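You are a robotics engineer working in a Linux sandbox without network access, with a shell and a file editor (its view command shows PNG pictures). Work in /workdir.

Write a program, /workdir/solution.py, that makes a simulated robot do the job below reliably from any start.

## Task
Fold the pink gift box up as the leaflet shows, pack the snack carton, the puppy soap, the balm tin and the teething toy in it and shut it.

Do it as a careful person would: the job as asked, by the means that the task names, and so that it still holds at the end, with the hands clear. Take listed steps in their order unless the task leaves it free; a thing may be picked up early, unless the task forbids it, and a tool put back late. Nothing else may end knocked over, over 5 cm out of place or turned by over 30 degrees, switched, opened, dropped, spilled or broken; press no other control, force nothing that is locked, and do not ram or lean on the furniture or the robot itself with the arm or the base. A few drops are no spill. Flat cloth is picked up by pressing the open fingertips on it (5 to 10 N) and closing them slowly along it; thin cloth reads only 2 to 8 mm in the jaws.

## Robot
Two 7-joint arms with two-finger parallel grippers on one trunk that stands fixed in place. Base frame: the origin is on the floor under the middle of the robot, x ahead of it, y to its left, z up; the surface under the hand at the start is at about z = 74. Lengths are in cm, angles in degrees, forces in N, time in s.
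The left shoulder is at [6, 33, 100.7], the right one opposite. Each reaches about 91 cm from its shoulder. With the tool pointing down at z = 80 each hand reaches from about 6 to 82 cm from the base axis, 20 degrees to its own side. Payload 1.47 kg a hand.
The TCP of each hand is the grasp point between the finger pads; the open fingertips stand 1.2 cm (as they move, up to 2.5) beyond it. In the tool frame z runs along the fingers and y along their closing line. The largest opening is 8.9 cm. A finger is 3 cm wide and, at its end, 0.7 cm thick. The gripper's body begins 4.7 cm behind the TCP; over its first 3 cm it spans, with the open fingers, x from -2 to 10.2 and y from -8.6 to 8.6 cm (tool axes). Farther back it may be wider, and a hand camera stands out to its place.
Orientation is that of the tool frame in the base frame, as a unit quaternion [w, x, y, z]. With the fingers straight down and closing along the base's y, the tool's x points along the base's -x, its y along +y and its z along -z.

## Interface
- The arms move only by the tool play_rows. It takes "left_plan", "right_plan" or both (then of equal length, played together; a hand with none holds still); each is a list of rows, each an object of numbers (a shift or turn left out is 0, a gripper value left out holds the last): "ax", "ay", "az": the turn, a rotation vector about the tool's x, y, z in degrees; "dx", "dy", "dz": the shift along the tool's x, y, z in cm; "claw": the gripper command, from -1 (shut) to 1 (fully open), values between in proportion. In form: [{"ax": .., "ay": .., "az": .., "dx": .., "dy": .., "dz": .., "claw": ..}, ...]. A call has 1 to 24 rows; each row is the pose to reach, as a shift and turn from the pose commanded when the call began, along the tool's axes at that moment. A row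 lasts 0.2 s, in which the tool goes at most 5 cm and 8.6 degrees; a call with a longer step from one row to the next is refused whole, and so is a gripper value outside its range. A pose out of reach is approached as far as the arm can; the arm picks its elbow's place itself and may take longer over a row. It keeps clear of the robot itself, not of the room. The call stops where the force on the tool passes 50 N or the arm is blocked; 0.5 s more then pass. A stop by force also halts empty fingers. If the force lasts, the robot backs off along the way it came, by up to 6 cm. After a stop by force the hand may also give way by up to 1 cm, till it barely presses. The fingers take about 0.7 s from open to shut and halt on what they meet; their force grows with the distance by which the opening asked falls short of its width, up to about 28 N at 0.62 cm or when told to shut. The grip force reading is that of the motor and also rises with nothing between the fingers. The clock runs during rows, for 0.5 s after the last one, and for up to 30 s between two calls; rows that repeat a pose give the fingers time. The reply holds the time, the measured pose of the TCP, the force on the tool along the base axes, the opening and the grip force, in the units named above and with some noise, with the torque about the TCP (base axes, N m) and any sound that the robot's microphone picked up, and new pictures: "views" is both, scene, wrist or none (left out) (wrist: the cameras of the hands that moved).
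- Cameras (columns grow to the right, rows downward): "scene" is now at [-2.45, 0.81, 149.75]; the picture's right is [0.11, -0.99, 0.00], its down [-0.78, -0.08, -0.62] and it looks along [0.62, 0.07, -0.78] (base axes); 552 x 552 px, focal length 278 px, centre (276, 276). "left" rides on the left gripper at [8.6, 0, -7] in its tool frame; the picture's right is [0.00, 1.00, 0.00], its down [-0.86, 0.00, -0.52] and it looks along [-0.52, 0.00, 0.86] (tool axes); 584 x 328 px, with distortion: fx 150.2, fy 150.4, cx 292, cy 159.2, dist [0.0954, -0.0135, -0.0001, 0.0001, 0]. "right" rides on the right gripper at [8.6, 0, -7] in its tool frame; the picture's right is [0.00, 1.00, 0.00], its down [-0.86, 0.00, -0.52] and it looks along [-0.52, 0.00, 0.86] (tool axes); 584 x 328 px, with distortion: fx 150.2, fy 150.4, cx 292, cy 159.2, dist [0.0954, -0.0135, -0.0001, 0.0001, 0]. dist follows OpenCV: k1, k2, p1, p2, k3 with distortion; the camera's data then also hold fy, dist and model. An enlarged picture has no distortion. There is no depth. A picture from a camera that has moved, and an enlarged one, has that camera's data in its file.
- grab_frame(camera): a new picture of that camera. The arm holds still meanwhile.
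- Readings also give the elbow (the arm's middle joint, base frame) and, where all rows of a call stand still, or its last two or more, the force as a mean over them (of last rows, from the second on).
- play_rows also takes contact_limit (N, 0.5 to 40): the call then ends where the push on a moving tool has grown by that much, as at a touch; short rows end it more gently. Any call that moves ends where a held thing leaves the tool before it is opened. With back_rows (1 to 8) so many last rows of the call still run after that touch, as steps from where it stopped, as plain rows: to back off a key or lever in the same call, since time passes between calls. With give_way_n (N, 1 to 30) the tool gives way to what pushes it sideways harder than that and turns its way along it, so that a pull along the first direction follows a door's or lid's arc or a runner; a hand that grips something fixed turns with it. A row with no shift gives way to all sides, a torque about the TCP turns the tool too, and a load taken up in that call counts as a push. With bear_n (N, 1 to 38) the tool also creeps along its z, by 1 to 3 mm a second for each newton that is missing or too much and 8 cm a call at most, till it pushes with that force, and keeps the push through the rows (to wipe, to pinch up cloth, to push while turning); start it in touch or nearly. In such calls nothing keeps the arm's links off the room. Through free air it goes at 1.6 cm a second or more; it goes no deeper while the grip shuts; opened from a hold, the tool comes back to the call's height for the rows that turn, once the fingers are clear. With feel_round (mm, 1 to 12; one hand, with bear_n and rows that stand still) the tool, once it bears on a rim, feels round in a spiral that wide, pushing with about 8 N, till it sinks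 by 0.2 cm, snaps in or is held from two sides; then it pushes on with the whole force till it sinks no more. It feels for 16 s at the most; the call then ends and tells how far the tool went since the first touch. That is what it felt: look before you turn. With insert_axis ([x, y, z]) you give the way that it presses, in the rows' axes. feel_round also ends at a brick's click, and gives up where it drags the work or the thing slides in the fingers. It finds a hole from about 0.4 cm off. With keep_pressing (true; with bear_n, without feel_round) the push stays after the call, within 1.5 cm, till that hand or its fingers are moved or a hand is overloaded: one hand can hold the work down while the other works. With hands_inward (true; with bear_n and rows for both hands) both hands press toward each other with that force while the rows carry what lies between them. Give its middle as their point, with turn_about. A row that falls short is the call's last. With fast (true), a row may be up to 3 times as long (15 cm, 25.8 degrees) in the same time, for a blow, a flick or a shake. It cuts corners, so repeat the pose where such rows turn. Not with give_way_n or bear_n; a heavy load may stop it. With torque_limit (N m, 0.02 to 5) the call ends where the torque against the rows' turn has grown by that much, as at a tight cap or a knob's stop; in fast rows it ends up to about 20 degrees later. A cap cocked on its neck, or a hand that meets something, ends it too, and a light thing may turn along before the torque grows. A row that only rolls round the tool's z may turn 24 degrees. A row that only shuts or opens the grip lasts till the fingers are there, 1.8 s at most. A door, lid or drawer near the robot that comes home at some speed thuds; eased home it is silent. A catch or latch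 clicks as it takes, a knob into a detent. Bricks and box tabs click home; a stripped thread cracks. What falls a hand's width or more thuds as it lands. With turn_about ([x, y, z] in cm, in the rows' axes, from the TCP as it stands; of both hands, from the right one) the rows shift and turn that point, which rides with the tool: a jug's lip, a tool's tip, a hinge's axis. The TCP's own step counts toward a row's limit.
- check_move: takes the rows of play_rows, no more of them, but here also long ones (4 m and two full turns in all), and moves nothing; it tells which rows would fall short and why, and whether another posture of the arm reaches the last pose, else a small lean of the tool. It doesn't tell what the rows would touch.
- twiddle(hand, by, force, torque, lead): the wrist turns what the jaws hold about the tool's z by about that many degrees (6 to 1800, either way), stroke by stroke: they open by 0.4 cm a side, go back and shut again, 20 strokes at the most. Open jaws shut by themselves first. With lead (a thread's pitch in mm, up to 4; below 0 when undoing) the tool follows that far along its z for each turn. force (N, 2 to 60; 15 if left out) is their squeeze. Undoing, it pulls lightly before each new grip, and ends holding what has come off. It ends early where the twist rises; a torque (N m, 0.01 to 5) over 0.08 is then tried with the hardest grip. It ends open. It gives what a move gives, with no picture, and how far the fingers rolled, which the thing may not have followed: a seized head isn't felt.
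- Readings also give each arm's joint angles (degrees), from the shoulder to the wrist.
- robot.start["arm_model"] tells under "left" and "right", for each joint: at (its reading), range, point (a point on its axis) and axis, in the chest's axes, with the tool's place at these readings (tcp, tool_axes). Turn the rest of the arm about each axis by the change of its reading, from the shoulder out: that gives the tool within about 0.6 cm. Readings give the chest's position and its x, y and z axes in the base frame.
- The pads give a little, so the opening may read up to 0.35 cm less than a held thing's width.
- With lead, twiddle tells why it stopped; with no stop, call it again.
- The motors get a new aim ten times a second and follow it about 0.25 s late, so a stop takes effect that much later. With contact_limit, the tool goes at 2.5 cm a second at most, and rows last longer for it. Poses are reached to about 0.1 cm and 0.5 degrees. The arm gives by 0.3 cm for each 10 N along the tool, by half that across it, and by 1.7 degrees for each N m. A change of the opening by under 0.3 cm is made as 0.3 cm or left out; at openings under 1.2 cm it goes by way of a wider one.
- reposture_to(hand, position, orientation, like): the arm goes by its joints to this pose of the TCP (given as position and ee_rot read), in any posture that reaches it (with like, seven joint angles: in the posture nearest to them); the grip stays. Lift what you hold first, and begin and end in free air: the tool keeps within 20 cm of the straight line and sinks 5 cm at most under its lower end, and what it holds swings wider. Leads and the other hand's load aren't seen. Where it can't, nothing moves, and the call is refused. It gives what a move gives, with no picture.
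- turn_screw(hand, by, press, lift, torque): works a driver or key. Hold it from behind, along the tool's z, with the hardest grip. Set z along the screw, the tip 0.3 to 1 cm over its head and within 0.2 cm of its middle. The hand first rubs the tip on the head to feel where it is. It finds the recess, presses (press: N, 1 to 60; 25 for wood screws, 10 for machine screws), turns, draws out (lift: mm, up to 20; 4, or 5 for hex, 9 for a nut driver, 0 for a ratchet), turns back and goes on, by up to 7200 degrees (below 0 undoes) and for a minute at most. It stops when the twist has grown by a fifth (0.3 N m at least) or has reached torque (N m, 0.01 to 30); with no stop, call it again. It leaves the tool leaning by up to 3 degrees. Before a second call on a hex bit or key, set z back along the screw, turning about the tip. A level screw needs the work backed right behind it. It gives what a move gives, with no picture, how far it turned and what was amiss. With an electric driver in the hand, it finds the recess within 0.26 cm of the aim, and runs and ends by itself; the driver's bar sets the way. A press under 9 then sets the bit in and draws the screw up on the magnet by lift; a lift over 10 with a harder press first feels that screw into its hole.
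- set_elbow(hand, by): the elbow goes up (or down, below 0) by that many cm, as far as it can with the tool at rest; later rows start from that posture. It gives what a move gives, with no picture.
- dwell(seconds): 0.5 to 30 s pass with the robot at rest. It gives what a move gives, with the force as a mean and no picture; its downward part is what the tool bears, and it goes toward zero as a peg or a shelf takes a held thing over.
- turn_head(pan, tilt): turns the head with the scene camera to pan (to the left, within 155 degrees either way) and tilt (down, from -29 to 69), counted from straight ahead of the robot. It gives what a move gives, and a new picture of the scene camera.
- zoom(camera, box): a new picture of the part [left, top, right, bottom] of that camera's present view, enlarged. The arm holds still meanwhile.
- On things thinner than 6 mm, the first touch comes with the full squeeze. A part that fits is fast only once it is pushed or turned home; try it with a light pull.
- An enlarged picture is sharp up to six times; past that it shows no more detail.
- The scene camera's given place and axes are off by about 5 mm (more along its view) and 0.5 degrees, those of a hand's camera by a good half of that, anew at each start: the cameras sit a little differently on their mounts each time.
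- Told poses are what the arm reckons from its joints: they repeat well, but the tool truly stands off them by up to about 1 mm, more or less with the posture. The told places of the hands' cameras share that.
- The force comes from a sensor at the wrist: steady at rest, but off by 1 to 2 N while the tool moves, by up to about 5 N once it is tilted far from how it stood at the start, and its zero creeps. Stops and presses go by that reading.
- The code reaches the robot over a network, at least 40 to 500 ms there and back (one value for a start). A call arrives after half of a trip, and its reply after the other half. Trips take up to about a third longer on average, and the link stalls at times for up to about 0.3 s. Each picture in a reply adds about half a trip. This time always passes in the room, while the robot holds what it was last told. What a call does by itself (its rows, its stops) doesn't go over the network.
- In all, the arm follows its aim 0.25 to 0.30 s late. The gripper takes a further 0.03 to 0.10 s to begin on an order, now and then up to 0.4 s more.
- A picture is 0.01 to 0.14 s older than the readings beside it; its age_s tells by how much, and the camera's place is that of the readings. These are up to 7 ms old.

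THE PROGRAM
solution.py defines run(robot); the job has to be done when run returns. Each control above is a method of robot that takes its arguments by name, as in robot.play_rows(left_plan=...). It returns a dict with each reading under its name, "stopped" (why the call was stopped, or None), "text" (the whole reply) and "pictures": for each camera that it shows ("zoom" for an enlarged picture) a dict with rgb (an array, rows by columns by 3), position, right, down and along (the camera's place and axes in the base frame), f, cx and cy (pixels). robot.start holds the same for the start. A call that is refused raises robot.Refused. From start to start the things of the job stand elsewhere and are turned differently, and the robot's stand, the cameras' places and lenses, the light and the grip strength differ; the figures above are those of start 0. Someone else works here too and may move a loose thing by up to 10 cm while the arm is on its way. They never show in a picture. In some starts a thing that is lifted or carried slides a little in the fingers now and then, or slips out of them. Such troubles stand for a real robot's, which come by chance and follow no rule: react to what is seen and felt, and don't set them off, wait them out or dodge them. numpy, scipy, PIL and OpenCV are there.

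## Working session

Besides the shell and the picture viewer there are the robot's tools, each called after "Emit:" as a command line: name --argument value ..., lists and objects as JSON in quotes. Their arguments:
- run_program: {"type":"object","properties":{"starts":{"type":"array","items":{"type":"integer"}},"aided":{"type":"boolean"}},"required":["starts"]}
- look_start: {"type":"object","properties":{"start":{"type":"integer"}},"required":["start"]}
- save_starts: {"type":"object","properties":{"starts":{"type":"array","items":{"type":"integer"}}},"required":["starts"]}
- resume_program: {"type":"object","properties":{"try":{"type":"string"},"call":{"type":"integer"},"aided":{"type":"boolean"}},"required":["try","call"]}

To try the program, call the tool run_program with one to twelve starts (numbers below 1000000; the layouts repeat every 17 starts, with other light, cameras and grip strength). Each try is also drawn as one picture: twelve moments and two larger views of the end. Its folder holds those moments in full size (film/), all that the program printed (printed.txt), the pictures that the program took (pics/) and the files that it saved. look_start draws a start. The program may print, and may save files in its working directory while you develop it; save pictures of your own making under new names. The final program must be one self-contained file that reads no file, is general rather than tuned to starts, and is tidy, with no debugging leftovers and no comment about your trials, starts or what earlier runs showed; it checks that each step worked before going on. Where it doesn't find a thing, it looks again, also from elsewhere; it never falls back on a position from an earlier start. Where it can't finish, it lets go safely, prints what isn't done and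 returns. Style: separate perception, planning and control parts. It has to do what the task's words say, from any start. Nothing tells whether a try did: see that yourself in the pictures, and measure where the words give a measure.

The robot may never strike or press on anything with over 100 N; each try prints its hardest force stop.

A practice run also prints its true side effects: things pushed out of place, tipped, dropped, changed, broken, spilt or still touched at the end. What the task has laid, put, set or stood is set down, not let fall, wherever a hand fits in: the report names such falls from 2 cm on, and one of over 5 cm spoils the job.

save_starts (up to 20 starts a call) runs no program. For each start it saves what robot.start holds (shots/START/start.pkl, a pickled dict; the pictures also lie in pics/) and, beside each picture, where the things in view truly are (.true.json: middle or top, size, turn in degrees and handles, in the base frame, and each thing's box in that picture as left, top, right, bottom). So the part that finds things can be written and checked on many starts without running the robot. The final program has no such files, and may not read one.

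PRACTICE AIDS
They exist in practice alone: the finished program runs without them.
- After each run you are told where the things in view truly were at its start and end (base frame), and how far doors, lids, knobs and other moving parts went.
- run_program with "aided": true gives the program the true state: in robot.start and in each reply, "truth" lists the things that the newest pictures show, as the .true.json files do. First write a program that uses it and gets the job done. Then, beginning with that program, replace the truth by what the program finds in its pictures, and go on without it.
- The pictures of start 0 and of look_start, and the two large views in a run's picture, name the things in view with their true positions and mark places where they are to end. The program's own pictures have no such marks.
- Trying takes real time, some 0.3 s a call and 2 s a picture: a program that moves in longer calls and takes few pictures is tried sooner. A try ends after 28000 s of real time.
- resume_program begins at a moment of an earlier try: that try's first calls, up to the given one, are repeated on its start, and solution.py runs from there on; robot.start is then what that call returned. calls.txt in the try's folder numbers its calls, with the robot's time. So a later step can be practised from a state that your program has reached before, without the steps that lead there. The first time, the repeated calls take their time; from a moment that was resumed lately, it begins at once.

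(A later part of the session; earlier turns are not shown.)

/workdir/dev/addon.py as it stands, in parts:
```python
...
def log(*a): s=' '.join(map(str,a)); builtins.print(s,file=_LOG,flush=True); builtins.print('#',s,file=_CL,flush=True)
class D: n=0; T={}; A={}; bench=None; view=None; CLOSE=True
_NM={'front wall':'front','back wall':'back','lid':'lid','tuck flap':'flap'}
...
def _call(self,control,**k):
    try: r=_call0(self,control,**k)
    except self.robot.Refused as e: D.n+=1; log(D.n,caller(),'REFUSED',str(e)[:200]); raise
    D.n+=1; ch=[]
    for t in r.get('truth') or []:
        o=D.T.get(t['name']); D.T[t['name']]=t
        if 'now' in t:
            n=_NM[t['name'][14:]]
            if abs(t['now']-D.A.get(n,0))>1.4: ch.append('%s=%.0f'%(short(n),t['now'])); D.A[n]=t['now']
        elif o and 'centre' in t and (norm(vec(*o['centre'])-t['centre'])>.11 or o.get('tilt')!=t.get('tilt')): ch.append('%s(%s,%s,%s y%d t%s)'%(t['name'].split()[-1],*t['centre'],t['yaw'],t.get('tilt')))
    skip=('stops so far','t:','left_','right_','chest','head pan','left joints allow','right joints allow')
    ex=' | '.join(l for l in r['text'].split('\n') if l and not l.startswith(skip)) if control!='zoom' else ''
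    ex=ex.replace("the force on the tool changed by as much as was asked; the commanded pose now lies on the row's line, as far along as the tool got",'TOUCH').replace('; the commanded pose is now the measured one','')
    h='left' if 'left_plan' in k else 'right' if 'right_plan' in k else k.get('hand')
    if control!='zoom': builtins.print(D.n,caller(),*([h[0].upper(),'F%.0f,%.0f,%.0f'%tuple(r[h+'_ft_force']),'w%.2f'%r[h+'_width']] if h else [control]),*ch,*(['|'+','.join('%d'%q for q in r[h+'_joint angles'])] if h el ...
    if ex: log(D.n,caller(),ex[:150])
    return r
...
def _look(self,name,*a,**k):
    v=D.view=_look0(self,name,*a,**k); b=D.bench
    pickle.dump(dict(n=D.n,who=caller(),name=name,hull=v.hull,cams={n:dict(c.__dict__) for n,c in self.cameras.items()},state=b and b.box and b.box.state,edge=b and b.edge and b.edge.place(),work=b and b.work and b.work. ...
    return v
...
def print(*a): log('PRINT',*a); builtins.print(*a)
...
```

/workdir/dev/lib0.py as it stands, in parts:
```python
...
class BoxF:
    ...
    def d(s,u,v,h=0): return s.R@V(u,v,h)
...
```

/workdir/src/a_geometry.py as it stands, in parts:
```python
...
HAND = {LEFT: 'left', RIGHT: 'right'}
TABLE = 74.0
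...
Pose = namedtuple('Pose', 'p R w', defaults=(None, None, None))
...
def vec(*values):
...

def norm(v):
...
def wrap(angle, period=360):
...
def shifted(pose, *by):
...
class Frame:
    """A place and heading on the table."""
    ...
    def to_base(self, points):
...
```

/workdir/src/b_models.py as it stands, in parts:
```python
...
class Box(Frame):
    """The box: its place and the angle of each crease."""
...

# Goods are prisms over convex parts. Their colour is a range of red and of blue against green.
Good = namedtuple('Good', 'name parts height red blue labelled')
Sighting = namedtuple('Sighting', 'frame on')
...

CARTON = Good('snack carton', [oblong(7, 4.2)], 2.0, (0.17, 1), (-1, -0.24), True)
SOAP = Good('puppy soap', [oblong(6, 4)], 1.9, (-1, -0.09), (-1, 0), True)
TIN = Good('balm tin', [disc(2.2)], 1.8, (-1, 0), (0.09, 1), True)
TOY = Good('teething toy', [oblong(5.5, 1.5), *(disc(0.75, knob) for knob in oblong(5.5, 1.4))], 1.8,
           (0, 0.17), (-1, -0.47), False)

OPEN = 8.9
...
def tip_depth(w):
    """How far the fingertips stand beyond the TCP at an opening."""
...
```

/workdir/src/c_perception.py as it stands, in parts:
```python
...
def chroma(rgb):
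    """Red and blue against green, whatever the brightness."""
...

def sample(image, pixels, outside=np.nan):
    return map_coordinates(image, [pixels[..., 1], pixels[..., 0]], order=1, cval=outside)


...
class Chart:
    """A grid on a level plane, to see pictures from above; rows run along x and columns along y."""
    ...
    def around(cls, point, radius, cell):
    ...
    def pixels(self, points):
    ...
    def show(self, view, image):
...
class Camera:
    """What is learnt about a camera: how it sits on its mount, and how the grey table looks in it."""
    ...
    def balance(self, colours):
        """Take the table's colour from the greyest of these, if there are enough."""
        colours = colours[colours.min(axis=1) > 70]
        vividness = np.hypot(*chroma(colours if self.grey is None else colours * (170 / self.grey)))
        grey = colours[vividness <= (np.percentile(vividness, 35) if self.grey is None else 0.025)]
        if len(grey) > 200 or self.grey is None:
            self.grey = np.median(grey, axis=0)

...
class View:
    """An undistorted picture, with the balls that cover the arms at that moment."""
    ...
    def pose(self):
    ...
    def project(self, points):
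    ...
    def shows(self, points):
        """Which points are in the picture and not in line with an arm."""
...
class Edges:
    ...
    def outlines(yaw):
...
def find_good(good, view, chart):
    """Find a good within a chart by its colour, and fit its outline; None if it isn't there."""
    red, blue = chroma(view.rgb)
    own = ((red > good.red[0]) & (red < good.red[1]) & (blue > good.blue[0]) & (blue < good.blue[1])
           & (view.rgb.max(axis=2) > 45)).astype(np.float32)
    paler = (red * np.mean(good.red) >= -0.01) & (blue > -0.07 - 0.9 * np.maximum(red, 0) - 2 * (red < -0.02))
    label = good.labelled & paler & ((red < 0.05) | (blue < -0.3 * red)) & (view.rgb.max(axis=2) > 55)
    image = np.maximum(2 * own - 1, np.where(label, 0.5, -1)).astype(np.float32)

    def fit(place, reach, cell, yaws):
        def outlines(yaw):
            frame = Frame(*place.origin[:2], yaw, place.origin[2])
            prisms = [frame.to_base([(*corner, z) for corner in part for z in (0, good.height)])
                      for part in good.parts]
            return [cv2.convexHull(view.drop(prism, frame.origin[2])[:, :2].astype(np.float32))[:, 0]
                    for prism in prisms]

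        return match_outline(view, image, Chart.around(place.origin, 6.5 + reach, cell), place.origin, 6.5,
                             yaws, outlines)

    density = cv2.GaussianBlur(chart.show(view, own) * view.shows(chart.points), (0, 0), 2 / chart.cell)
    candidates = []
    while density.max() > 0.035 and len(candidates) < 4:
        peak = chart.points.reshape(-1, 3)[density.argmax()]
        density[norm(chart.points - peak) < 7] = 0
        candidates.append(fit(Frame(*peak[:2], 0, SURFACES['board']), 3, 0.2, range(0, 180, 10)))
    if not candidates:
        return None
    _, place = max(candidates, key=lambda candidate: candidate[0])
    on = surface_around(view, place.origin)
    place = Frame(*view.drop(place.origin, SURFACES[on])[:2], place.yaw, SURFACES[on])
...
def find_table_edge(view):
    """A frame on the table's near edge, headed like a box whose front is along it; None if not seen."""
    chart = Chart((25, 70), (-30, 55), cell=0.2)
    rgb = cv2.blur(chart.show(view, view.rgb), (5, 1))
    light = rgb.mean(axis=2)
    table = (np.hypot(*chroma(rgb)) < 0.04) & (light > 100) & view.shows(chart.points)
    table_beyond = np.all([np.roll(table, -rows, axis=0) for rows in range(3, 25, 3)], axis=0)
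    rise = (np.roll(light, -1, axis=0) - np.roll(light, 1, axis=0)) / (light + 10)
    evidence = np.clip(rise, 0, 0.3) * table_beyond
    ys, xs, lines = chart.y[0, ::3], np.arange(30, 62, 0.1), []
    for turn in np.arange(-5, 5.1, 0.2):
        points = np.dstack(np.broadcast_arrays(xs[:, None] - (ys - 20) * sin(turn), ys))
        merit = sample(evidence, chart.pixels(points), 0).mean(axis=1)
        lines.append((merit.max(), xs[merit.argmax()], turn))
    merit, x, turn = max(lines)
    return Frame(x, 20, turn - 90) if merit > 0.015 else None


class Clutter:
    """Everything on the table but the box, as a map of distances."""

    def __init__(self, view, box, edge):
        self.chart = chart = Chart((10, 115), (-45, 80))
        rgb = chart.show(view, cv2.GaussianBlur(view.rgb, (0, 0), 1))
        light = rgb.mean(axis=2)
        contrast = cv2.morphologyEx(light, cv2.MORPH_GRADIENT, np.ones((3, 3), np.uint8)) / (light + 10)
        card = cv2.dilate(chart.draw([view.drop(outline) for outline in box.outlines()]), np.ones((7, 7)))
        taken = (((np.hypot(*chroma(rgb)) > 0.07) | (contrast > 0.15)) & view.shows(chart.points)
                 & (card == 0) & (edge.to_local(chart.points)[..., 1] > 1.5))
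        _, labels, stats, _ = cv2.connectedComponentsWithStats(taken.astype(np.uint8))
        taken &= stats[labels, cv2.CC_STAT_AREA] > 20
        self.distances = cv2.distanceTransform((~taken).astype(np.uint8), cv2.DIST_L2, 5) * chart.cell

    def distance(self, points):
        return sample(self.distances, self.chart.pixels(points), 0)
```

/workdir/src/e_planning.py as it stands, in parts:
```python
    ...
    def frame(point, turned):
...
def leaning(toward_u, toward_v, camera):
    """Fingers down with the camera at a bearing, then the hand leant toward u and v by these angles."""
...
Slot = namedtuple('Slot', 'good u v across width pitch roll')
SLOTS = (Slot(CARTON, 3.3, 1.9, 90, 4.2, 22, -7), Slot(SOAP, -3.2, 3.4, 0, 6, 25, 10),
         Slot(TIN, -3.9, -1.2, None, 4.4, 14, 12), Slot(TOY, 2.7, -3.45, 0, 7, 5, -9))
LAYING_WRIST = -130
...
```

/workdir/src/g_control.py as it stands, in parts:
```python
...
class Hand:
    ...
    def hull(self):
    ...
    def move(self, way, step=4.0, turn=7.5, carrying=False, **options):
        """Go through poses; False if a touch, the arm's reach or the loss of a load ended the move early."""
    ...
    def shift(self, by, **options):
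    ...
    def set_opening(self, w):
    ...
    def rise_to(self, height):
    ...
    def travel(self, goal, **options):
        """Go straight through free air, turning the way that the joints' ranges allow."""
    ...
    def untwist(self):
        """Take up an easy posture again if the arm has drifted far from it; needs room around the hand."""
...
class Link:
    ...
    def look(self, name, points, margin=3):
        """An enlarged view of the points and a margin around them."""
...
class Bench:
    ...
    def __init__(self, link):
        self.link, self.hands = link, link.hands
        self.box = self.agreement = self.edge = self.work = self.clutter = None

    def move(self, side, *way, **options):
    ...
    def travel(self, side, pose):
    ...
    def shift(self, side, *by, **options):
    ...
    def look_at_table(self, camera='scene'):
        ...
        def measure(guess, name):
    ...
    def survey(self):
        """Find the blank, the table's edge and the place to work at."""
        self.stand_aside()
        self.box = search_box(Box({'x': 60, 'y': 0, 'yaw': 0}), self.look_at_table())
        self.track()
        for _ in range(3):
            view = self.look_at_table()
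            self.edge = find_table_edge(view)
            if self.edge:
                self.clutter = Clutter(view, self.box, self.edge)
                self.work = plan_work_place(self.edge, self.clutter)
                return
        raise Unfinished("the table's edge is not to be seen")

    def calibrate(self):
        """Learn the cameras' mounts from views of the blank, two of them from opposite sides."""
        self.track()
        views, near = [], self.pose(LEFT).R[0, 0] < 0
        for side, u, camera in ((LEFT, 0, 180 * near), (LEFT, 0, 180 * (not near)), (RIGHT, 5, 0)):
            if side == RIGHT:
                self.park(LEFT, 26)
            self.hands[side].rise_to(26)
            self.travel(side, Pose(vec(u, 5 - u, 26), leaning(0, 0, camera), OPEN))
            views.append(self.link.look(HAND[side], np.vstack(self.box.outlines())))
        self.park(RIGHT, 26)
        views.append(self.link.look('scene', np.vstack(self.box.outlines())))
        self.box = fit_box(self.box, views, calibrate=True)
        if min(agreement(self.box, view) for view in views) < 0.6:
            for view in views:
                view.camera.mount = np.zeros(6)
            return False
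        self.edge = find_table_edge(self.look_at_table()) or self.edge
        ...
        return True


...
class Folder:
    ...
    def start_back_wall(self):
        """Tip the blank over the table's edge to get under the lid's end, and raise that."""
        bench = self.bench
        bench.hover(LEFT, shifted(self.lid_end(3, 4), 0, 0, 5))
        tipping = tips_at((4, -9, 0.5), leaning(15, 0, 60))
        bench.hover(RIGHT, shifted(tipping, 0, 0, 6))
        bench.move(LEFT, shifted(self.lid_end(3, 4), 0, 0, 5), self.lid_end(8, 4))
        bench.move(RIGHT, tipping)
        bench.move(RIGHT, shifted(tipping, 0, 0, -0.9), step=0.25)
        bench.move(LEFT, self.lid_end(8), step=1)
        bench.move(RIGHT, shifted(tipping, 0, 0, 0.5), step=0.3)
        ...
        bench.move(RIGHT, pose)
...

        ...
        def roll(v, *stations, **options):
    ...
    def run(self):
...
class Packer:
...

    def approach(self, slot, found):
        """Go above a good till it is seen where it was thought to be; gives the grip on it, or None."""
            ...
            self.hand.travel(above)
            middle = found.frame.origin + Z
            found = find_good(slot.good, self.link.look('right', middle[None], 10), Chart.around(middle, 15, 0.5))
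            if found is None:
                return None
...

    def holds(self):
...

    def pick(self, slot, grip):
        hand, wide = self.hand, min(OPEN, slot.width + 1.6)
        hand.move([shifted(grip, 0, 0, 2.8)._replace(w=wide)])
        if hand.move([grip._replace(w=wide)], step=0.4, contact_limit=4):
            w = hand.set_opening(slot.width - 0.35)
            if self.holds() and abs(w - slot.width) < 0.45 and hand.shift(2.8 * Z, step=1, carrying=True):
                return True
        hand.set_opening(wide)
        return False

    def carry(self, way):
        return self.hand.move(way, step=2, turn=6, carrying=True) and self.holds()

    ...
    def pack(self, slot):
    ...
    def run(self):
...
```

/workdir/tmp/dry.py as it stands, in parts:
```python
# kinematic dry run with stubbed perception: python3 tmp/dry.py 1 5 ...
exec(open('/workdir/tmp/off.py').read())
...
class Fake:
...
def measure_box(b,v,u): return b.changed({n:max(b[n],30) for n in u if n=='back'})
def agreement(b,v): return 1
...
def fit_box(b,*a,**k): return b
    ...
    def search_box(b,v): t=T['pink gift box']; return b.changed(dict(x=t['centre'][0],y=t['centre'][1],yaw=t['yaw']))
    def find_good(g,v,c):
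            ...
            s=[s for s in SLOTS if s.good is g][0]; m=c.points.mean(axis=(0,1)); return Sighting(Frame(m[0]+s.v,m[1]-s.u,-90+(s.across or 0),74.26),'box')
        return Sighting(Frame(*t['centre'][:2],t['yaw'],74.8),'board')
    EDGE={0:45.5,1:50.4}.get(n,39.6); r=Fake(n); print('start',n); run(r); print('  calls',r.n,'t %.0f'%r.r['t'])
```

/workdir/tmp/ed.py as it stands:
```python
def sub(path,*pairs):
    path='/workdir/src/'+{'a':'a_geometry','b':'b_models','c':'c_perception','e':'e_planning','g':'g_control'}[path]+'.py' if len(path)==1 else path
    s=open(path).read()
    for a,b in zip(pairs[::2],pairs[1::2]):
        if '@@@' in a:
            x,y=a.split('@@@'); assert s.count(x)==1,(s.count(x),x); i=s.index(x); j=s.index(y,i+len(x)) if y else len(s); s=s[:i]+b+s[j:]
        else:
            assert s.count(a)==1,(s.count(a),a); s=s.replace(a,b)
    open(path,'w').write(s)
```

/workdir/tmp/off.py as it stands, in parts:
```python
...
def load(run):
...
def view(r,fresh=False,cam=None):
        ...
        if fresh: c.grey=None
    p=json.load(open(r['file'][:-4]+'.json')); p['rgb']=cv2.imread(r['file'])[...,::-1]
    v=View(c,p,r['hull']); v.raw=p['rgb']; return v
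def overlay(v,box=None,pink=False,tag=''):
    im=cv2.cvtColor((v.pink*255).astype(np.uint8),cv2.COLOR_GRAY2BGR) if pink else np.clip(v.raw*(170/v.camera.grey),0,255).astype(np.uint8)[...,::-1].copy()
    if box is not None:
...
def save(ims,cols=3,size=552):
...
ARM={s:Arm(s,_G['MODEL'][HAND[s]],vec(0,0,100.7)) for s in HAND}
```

View /workdir/tmp/a.png

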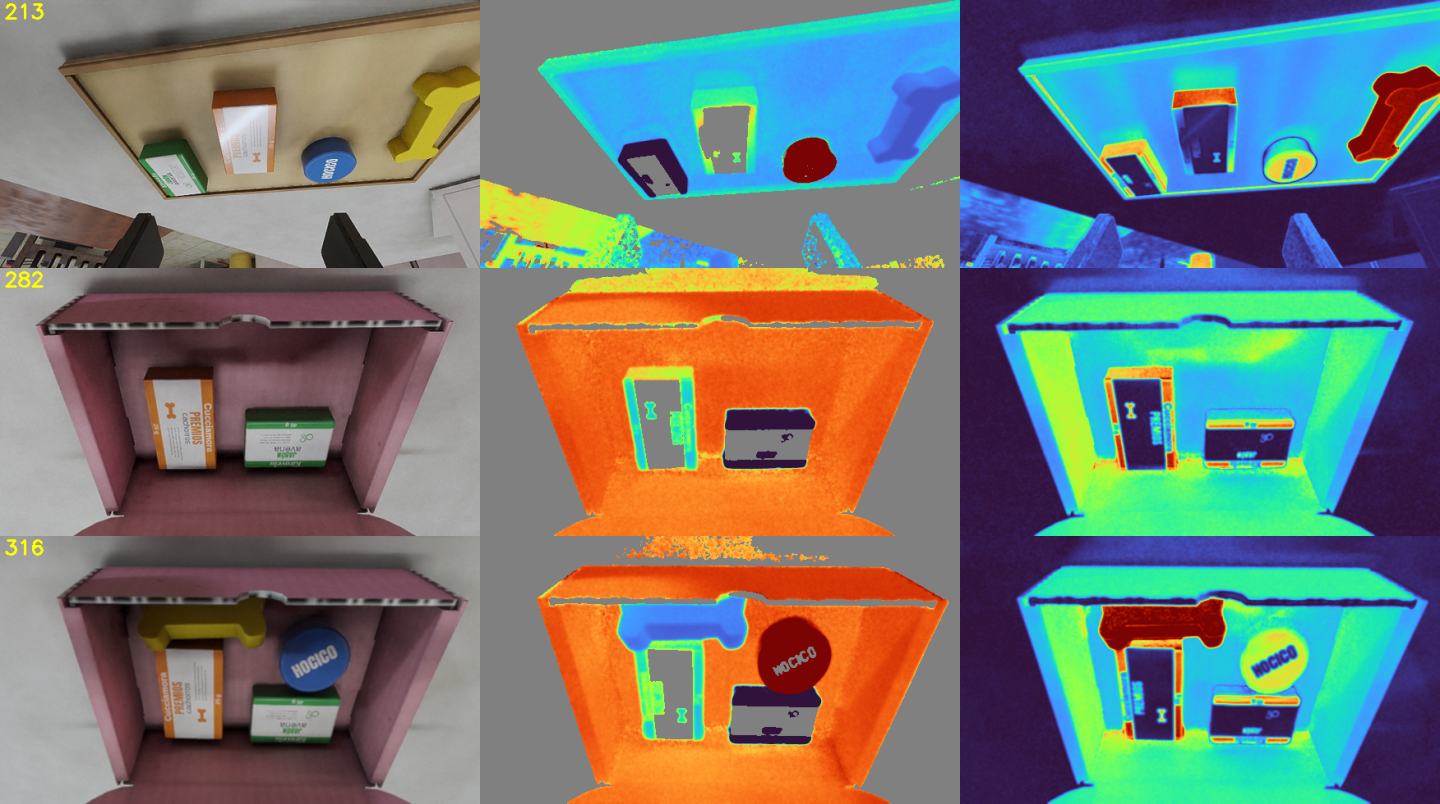

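```bash
cd /workdir; cat > tmp/reg.py <<'P'
# regression of find_good on all run views (pack.*) and shots
exec(open('/workdir/tmp/off.py').read())
import collections
from multiprocessing import Pool
GOODS=(CARTON,SOAP,TIN,TOY)
def err(g,f,t):
    if f is None: return None
    return (norm(f.frame.origin[:2]-t['centre'][:2]),0 if g is TIN else abs(wrap(f.frame.yaw-t['yaw'],180)),f.on)
def dorun(run):
    out=[]; R=load(run); T0=json.load(open(glob.glob('/workdir/shots/%d/pics/*scene.true.json'%(int(run.split('start')[1])%17))[0])); T0={t['name']:t for t in (T0 if isinstance(T0,list) else T0['things'])}; seen=collections.Counter()
    for n,r in R.items():
        who=r['who']
        if not who.startswith('pack.') or 'track' in who or who.endswith('lay'): continue
        seen[who]+=1
        if seen[who]>5: continue
        v=view(r)
        for g in GOODS:
            t=r['truth'].get(g.name) or T0[g.name]; c=vec(*t['centre'])
            if not v.shows(c+np.array([(a,b,1) for a in(-2.5,2.5) for b in (-2.5,2.5)])).all() or c[2]>77: continue
            inbox=norm(c[:2]-(r['state']['x'],r['state']['y']))<9
            if inbox!=who.endswith('is_packed'): continue
            near=r['edge']['x']; ch=Chart((near,near+50),(-50,55),TABLE+1.5) if 'search' in who else Chart.around(c,15 if not inbox else 8,.5)
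            out.append((run,n,who.split('.')[1],g.name.split()[1],err(g,find_good(g,v,ch),t)))
    return out
def doshot(d):
    out=[]; s=pickle.load(open(d+'/start.pkl','rb'))
    T={t['name']:t for t in (lambda j:j if isinstance(j,list) else j['things'])(json.load(open(d+'/pics/000_scene.true.json')))}
    for cam in ('scene','right'):
        p=dict(s['pictures'][cam]); c=Camera(cam,p,[1]*6)
        if cam!='scene':
            K=np.array([[p['f'],0,p['cx']-.5],[0,p.get('fy',p['f']),p['cy']-.5],[0,0,1]]); K2=K.copy(); K2[1,1]=p['f']
            p['rgb']=cv2.undistort(p['rgb'],K,np.array(p['dist']),None,K2)
        v=View(c,p,[b for sd,h in HAND.items() if h!=cam for b in ARM[sd].hull(vec(*s[h+'_joint angles']),Pose(vec(*s[h+'_position']),Rotation.from_quat(np.roll(s[h+'_ee_rot'],-1)).as_matrix(),8.9))])
        for g in GOODS:
            t=T.get(g.name)
            if not t or not v.shows(vec(*t['centre'])+np.array([(a,b,1) for a in(-3,3) for b in (-3,3)])).all(): continue
            out.append((d[-3:],0,cam,g.name.split()[1],err(g,find_good(g,v,Chart((41,91),(-50,55),TABLE+1.5)),t)))
    return out
if __name__=='__main__':
    runs=[d.split('/')[-1] for a in sys.argv[1:] if a!='s' for d in sorted(glob.glob('/workdir/runs/%s_*'%a))]
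    with Pool(2) as p: res=sum(p.map(dorun,runs),[])+(sum(p.map(doshot,sorted(glob.glob('/workdir/shots/*'))),[]) if 's' in sys.argv else [])
    G=collections.defaultdict(list)
    for r in res:
        e=r[4]; lim=(2.5,20) if r[2] in('scene','right') else (1,12)
        if e is None or e[0]>lim[0] or e[1]>lim[1] or (e[2]=='box')!=(r[2]=='is_packed'): print('BAD',*r[:4],e and (round(e[0],1),round(e[1]),e[2]))
        else: G[r[2],r[3]].append(e[:2])
    for k,x in sorted(G.items()): print(*k,len(x),np.median(x,axis=0),np.max(x,axis=0))
P
python3 - <<'P'
exec(open('tmp/ed.py').read())
sub('b',"# Goods are prisms over convex parts. Their colour is a range of red and of blue against green.\nGood = namedtuple('Good', 'name parts height red blue labelled')",
"# Goods are prisms over convex parts. Their colour is a range of hues and a least vividness.\nGood = namedtuple('Good', 'name parts height hues vividness labelled')",
"(0.17, 1), (-1, -0.24), True)","(-62, -30), 0.26, True)",
"(-1, -0.09), (-1, 0), True)","(-170, -100), 0.1, True)",
"(-1, 0), (0.09, 1), True)","(100, 170), 0.1, True)",
"(0, 0.17), (-1, -0.47), False)","(-95, -71), 0.3, False)")
sub('c','''def sample(image''','''def hue_and_vividness(rgb):
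    red, blue = chroma(rgb)
    return np.degrees(np.arctan2(blue, red)), np.hypot(red, blue)


def sample(image''',
'''    red, blue = chroma(view.rgb)
    own = @@@    image = np.maximum''','''    hue, vividness = hue_and_vividness(view.rgb)
    light = view.rgb.max(axis=2)
    own = ((hue > good.hues[0]) & (hue < good.hues[1]) & (vividness > good.vividness)
           & (light > 40)).astype(np.float32)
    # A label is white, and where the light glares on a thing its colour pales toward white or pink.
    glare = (np.abs(wrap(hue - (-22 if good is CARTON else np.mean(good.hues)))) < 24)
    label = good.labelled & ((vividness < 0.06) | glare) & (light > 55)
''')
P
time python3 tmp/reg.py 045 s
```

```text
BAD s/0 0 right carton (np.float64(38.9), 43, 'board')
BAD /10 0 right carton None
BAD 100 0 scene soap (np.float64(1.8), 70, 'board')
BAD 102 0 right carton (np.float64(37.6), 80, 'board')
BAD 103 0 right carton (np.float64(40.4), 72, 'board')
BAD 106 0 right carton None
BAD 108 0 scene toy None
BAD 110 0 right carton None
BAD 112 0 right carton None
BAD 114 0 right carton None
BAD 115 0 right carton (np.float64(37.2), 2, 'board')
BAD /12 0 right carton None
BAD 120 0 scene carton (np.float64(33.3), 80, 'board')
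BAD 127 0 scene carton None
BAD 127 0 right carton None
BAD 128 0 scene carton None
BAD 129 0 right carton None
BAD /13 0 right carton (np.float64(33.8), 34, 'board')
BAD 130 0 scene carton (np.float64(2.7), 2, 'board')
BAD 130 0 scene toy (np.float64(2.8), 2, 'board')
BAD 131 0 right soap (np.float64(34.8), 34, 'table')
BAD 132 0 scene carton (np.float64(37.2), 40, 'board')
BAD 133 0 scene carton None
BAD 134 0 right carton None
BAD 136 0 right carton (np.float64(39.1), 48, 'board')
BAD 137 0 scene carton (np.float64(43.7), 42, 'board')
BAD 138 0 right carton None
BAD 139 0 scene carton None
BAD /15 0 scene soap (np.float64(1.7), 80, 'board')
BAD /16 0 right carton None
BAD s/3 0 right carton None
BAD s/4 0 right carton None
approach carton 10 [0.16 0.25] [0.39 1.  ]
approach soap 11 [0.13 1.5 ] [0.39 5.  ]
approach tin 13 [0.17 0.  ] [0.29 0.  ]
approach toy 9 [0.27 0.5 ] [0.65 2.  ]
is_packed carton 18 [0.13 0.5 ] [0.49 1.5 ]
is_packed soap 10 [0.27 6.5 ] [ 0.48 10.5 ]
is_packed tin 7 [0.13 0.  ] [0.28 0.  ]
is_packed toy 2 [0.33 1.75] [0.54 2.5 ]
right carton 20 [0.45 6.  ] [ 0.95 12.  ]
right soap 39 [0.43 1.5 ] [2.22 7.5 ]
right tin 37 [0.54 0.  ] [1.33 0.  ]
right toy 36 [0.31 0.5 ] [1.04 5.  ]
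scene carton 30 [0.91 6.  ] [ 1.79 13.5 ]
scene soap 33 [0.77 4.  ] [ 2.2 11. ]
scene tin 45 [0.85 0.  ] [2.33 0.  ]
scene toy 47 [0.72 1.  ] [ 1.88 15.5 ]
search carton 10 [0.2 1.5] [0.38 8.  ]
search soap 21 [0.08 0.5 ] [0.27 2.  ]
search tin 24 [0.12 0.  ] [0.43 0.  ]
search toy 34 [0.24 0.5 ] [0.36 5.  ]
real	0m31.706s
user	0m56.267s
sys	0m0.478s
```

```bash
cd /workdir; cat > tmp/v1.py <<'P'
exec(open('/workdir/tmp/off.py').read())
ims=[]
for d,cam in (('0','right'),('102','right'),('110','right'),('120','scene'),('108','scene'),('131','right')):
    s=pickle.load(open('/workdir/shots/%s/start.pkl'%d,'rb')); p=dict(s['pictures'][cam]); c=Camera(cam,p,[1]*6)
    if cam!='scene':
        K=np.array([[p['f'],0,p['cx']-.5],[0,p.get('fy',p['f']),p['cy']-.5],[0,0,1]]); K2=K.copy(); K2[1,1]=p['f']
        p['rgb']=cv2.undistort(p['rgb'],K,np.array(p['dist']),None,K2)
    v=View(c,p,[(0,0,-500,1)]); ch=Chart((35,95),(-60,30),TABLE+1.5,.2)
    im=np.clip(ch.show(v,v.rgb),0,255).astype(np.uint8)[...,::-1].copy()
    g=TOY if d=='108' else SOAP if d=='131' else CARTON
    f=find_good(g,v,Chart((41,91),(-50,55),TABLE+1.5))
    if f: cv2.circle(im,tuple(ch.pixels(f.frame.origin).astype(int)),15,(255,0,0),2); print(d,f.frame.origin)
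    ims.append(im[::-1,::-1].copy())
save(ims,3,450)
P
python3 tmp/v1.py
```

```text
0 [ 38.45 -35.82  74.8 ]
102 [ 39.25 -34.65  74.8 ]
120 [ 41.44 -13.15  74.8 ]
131 [ 59.49 -38.79  74.  ]
```

View /workdir/tmp/a.png

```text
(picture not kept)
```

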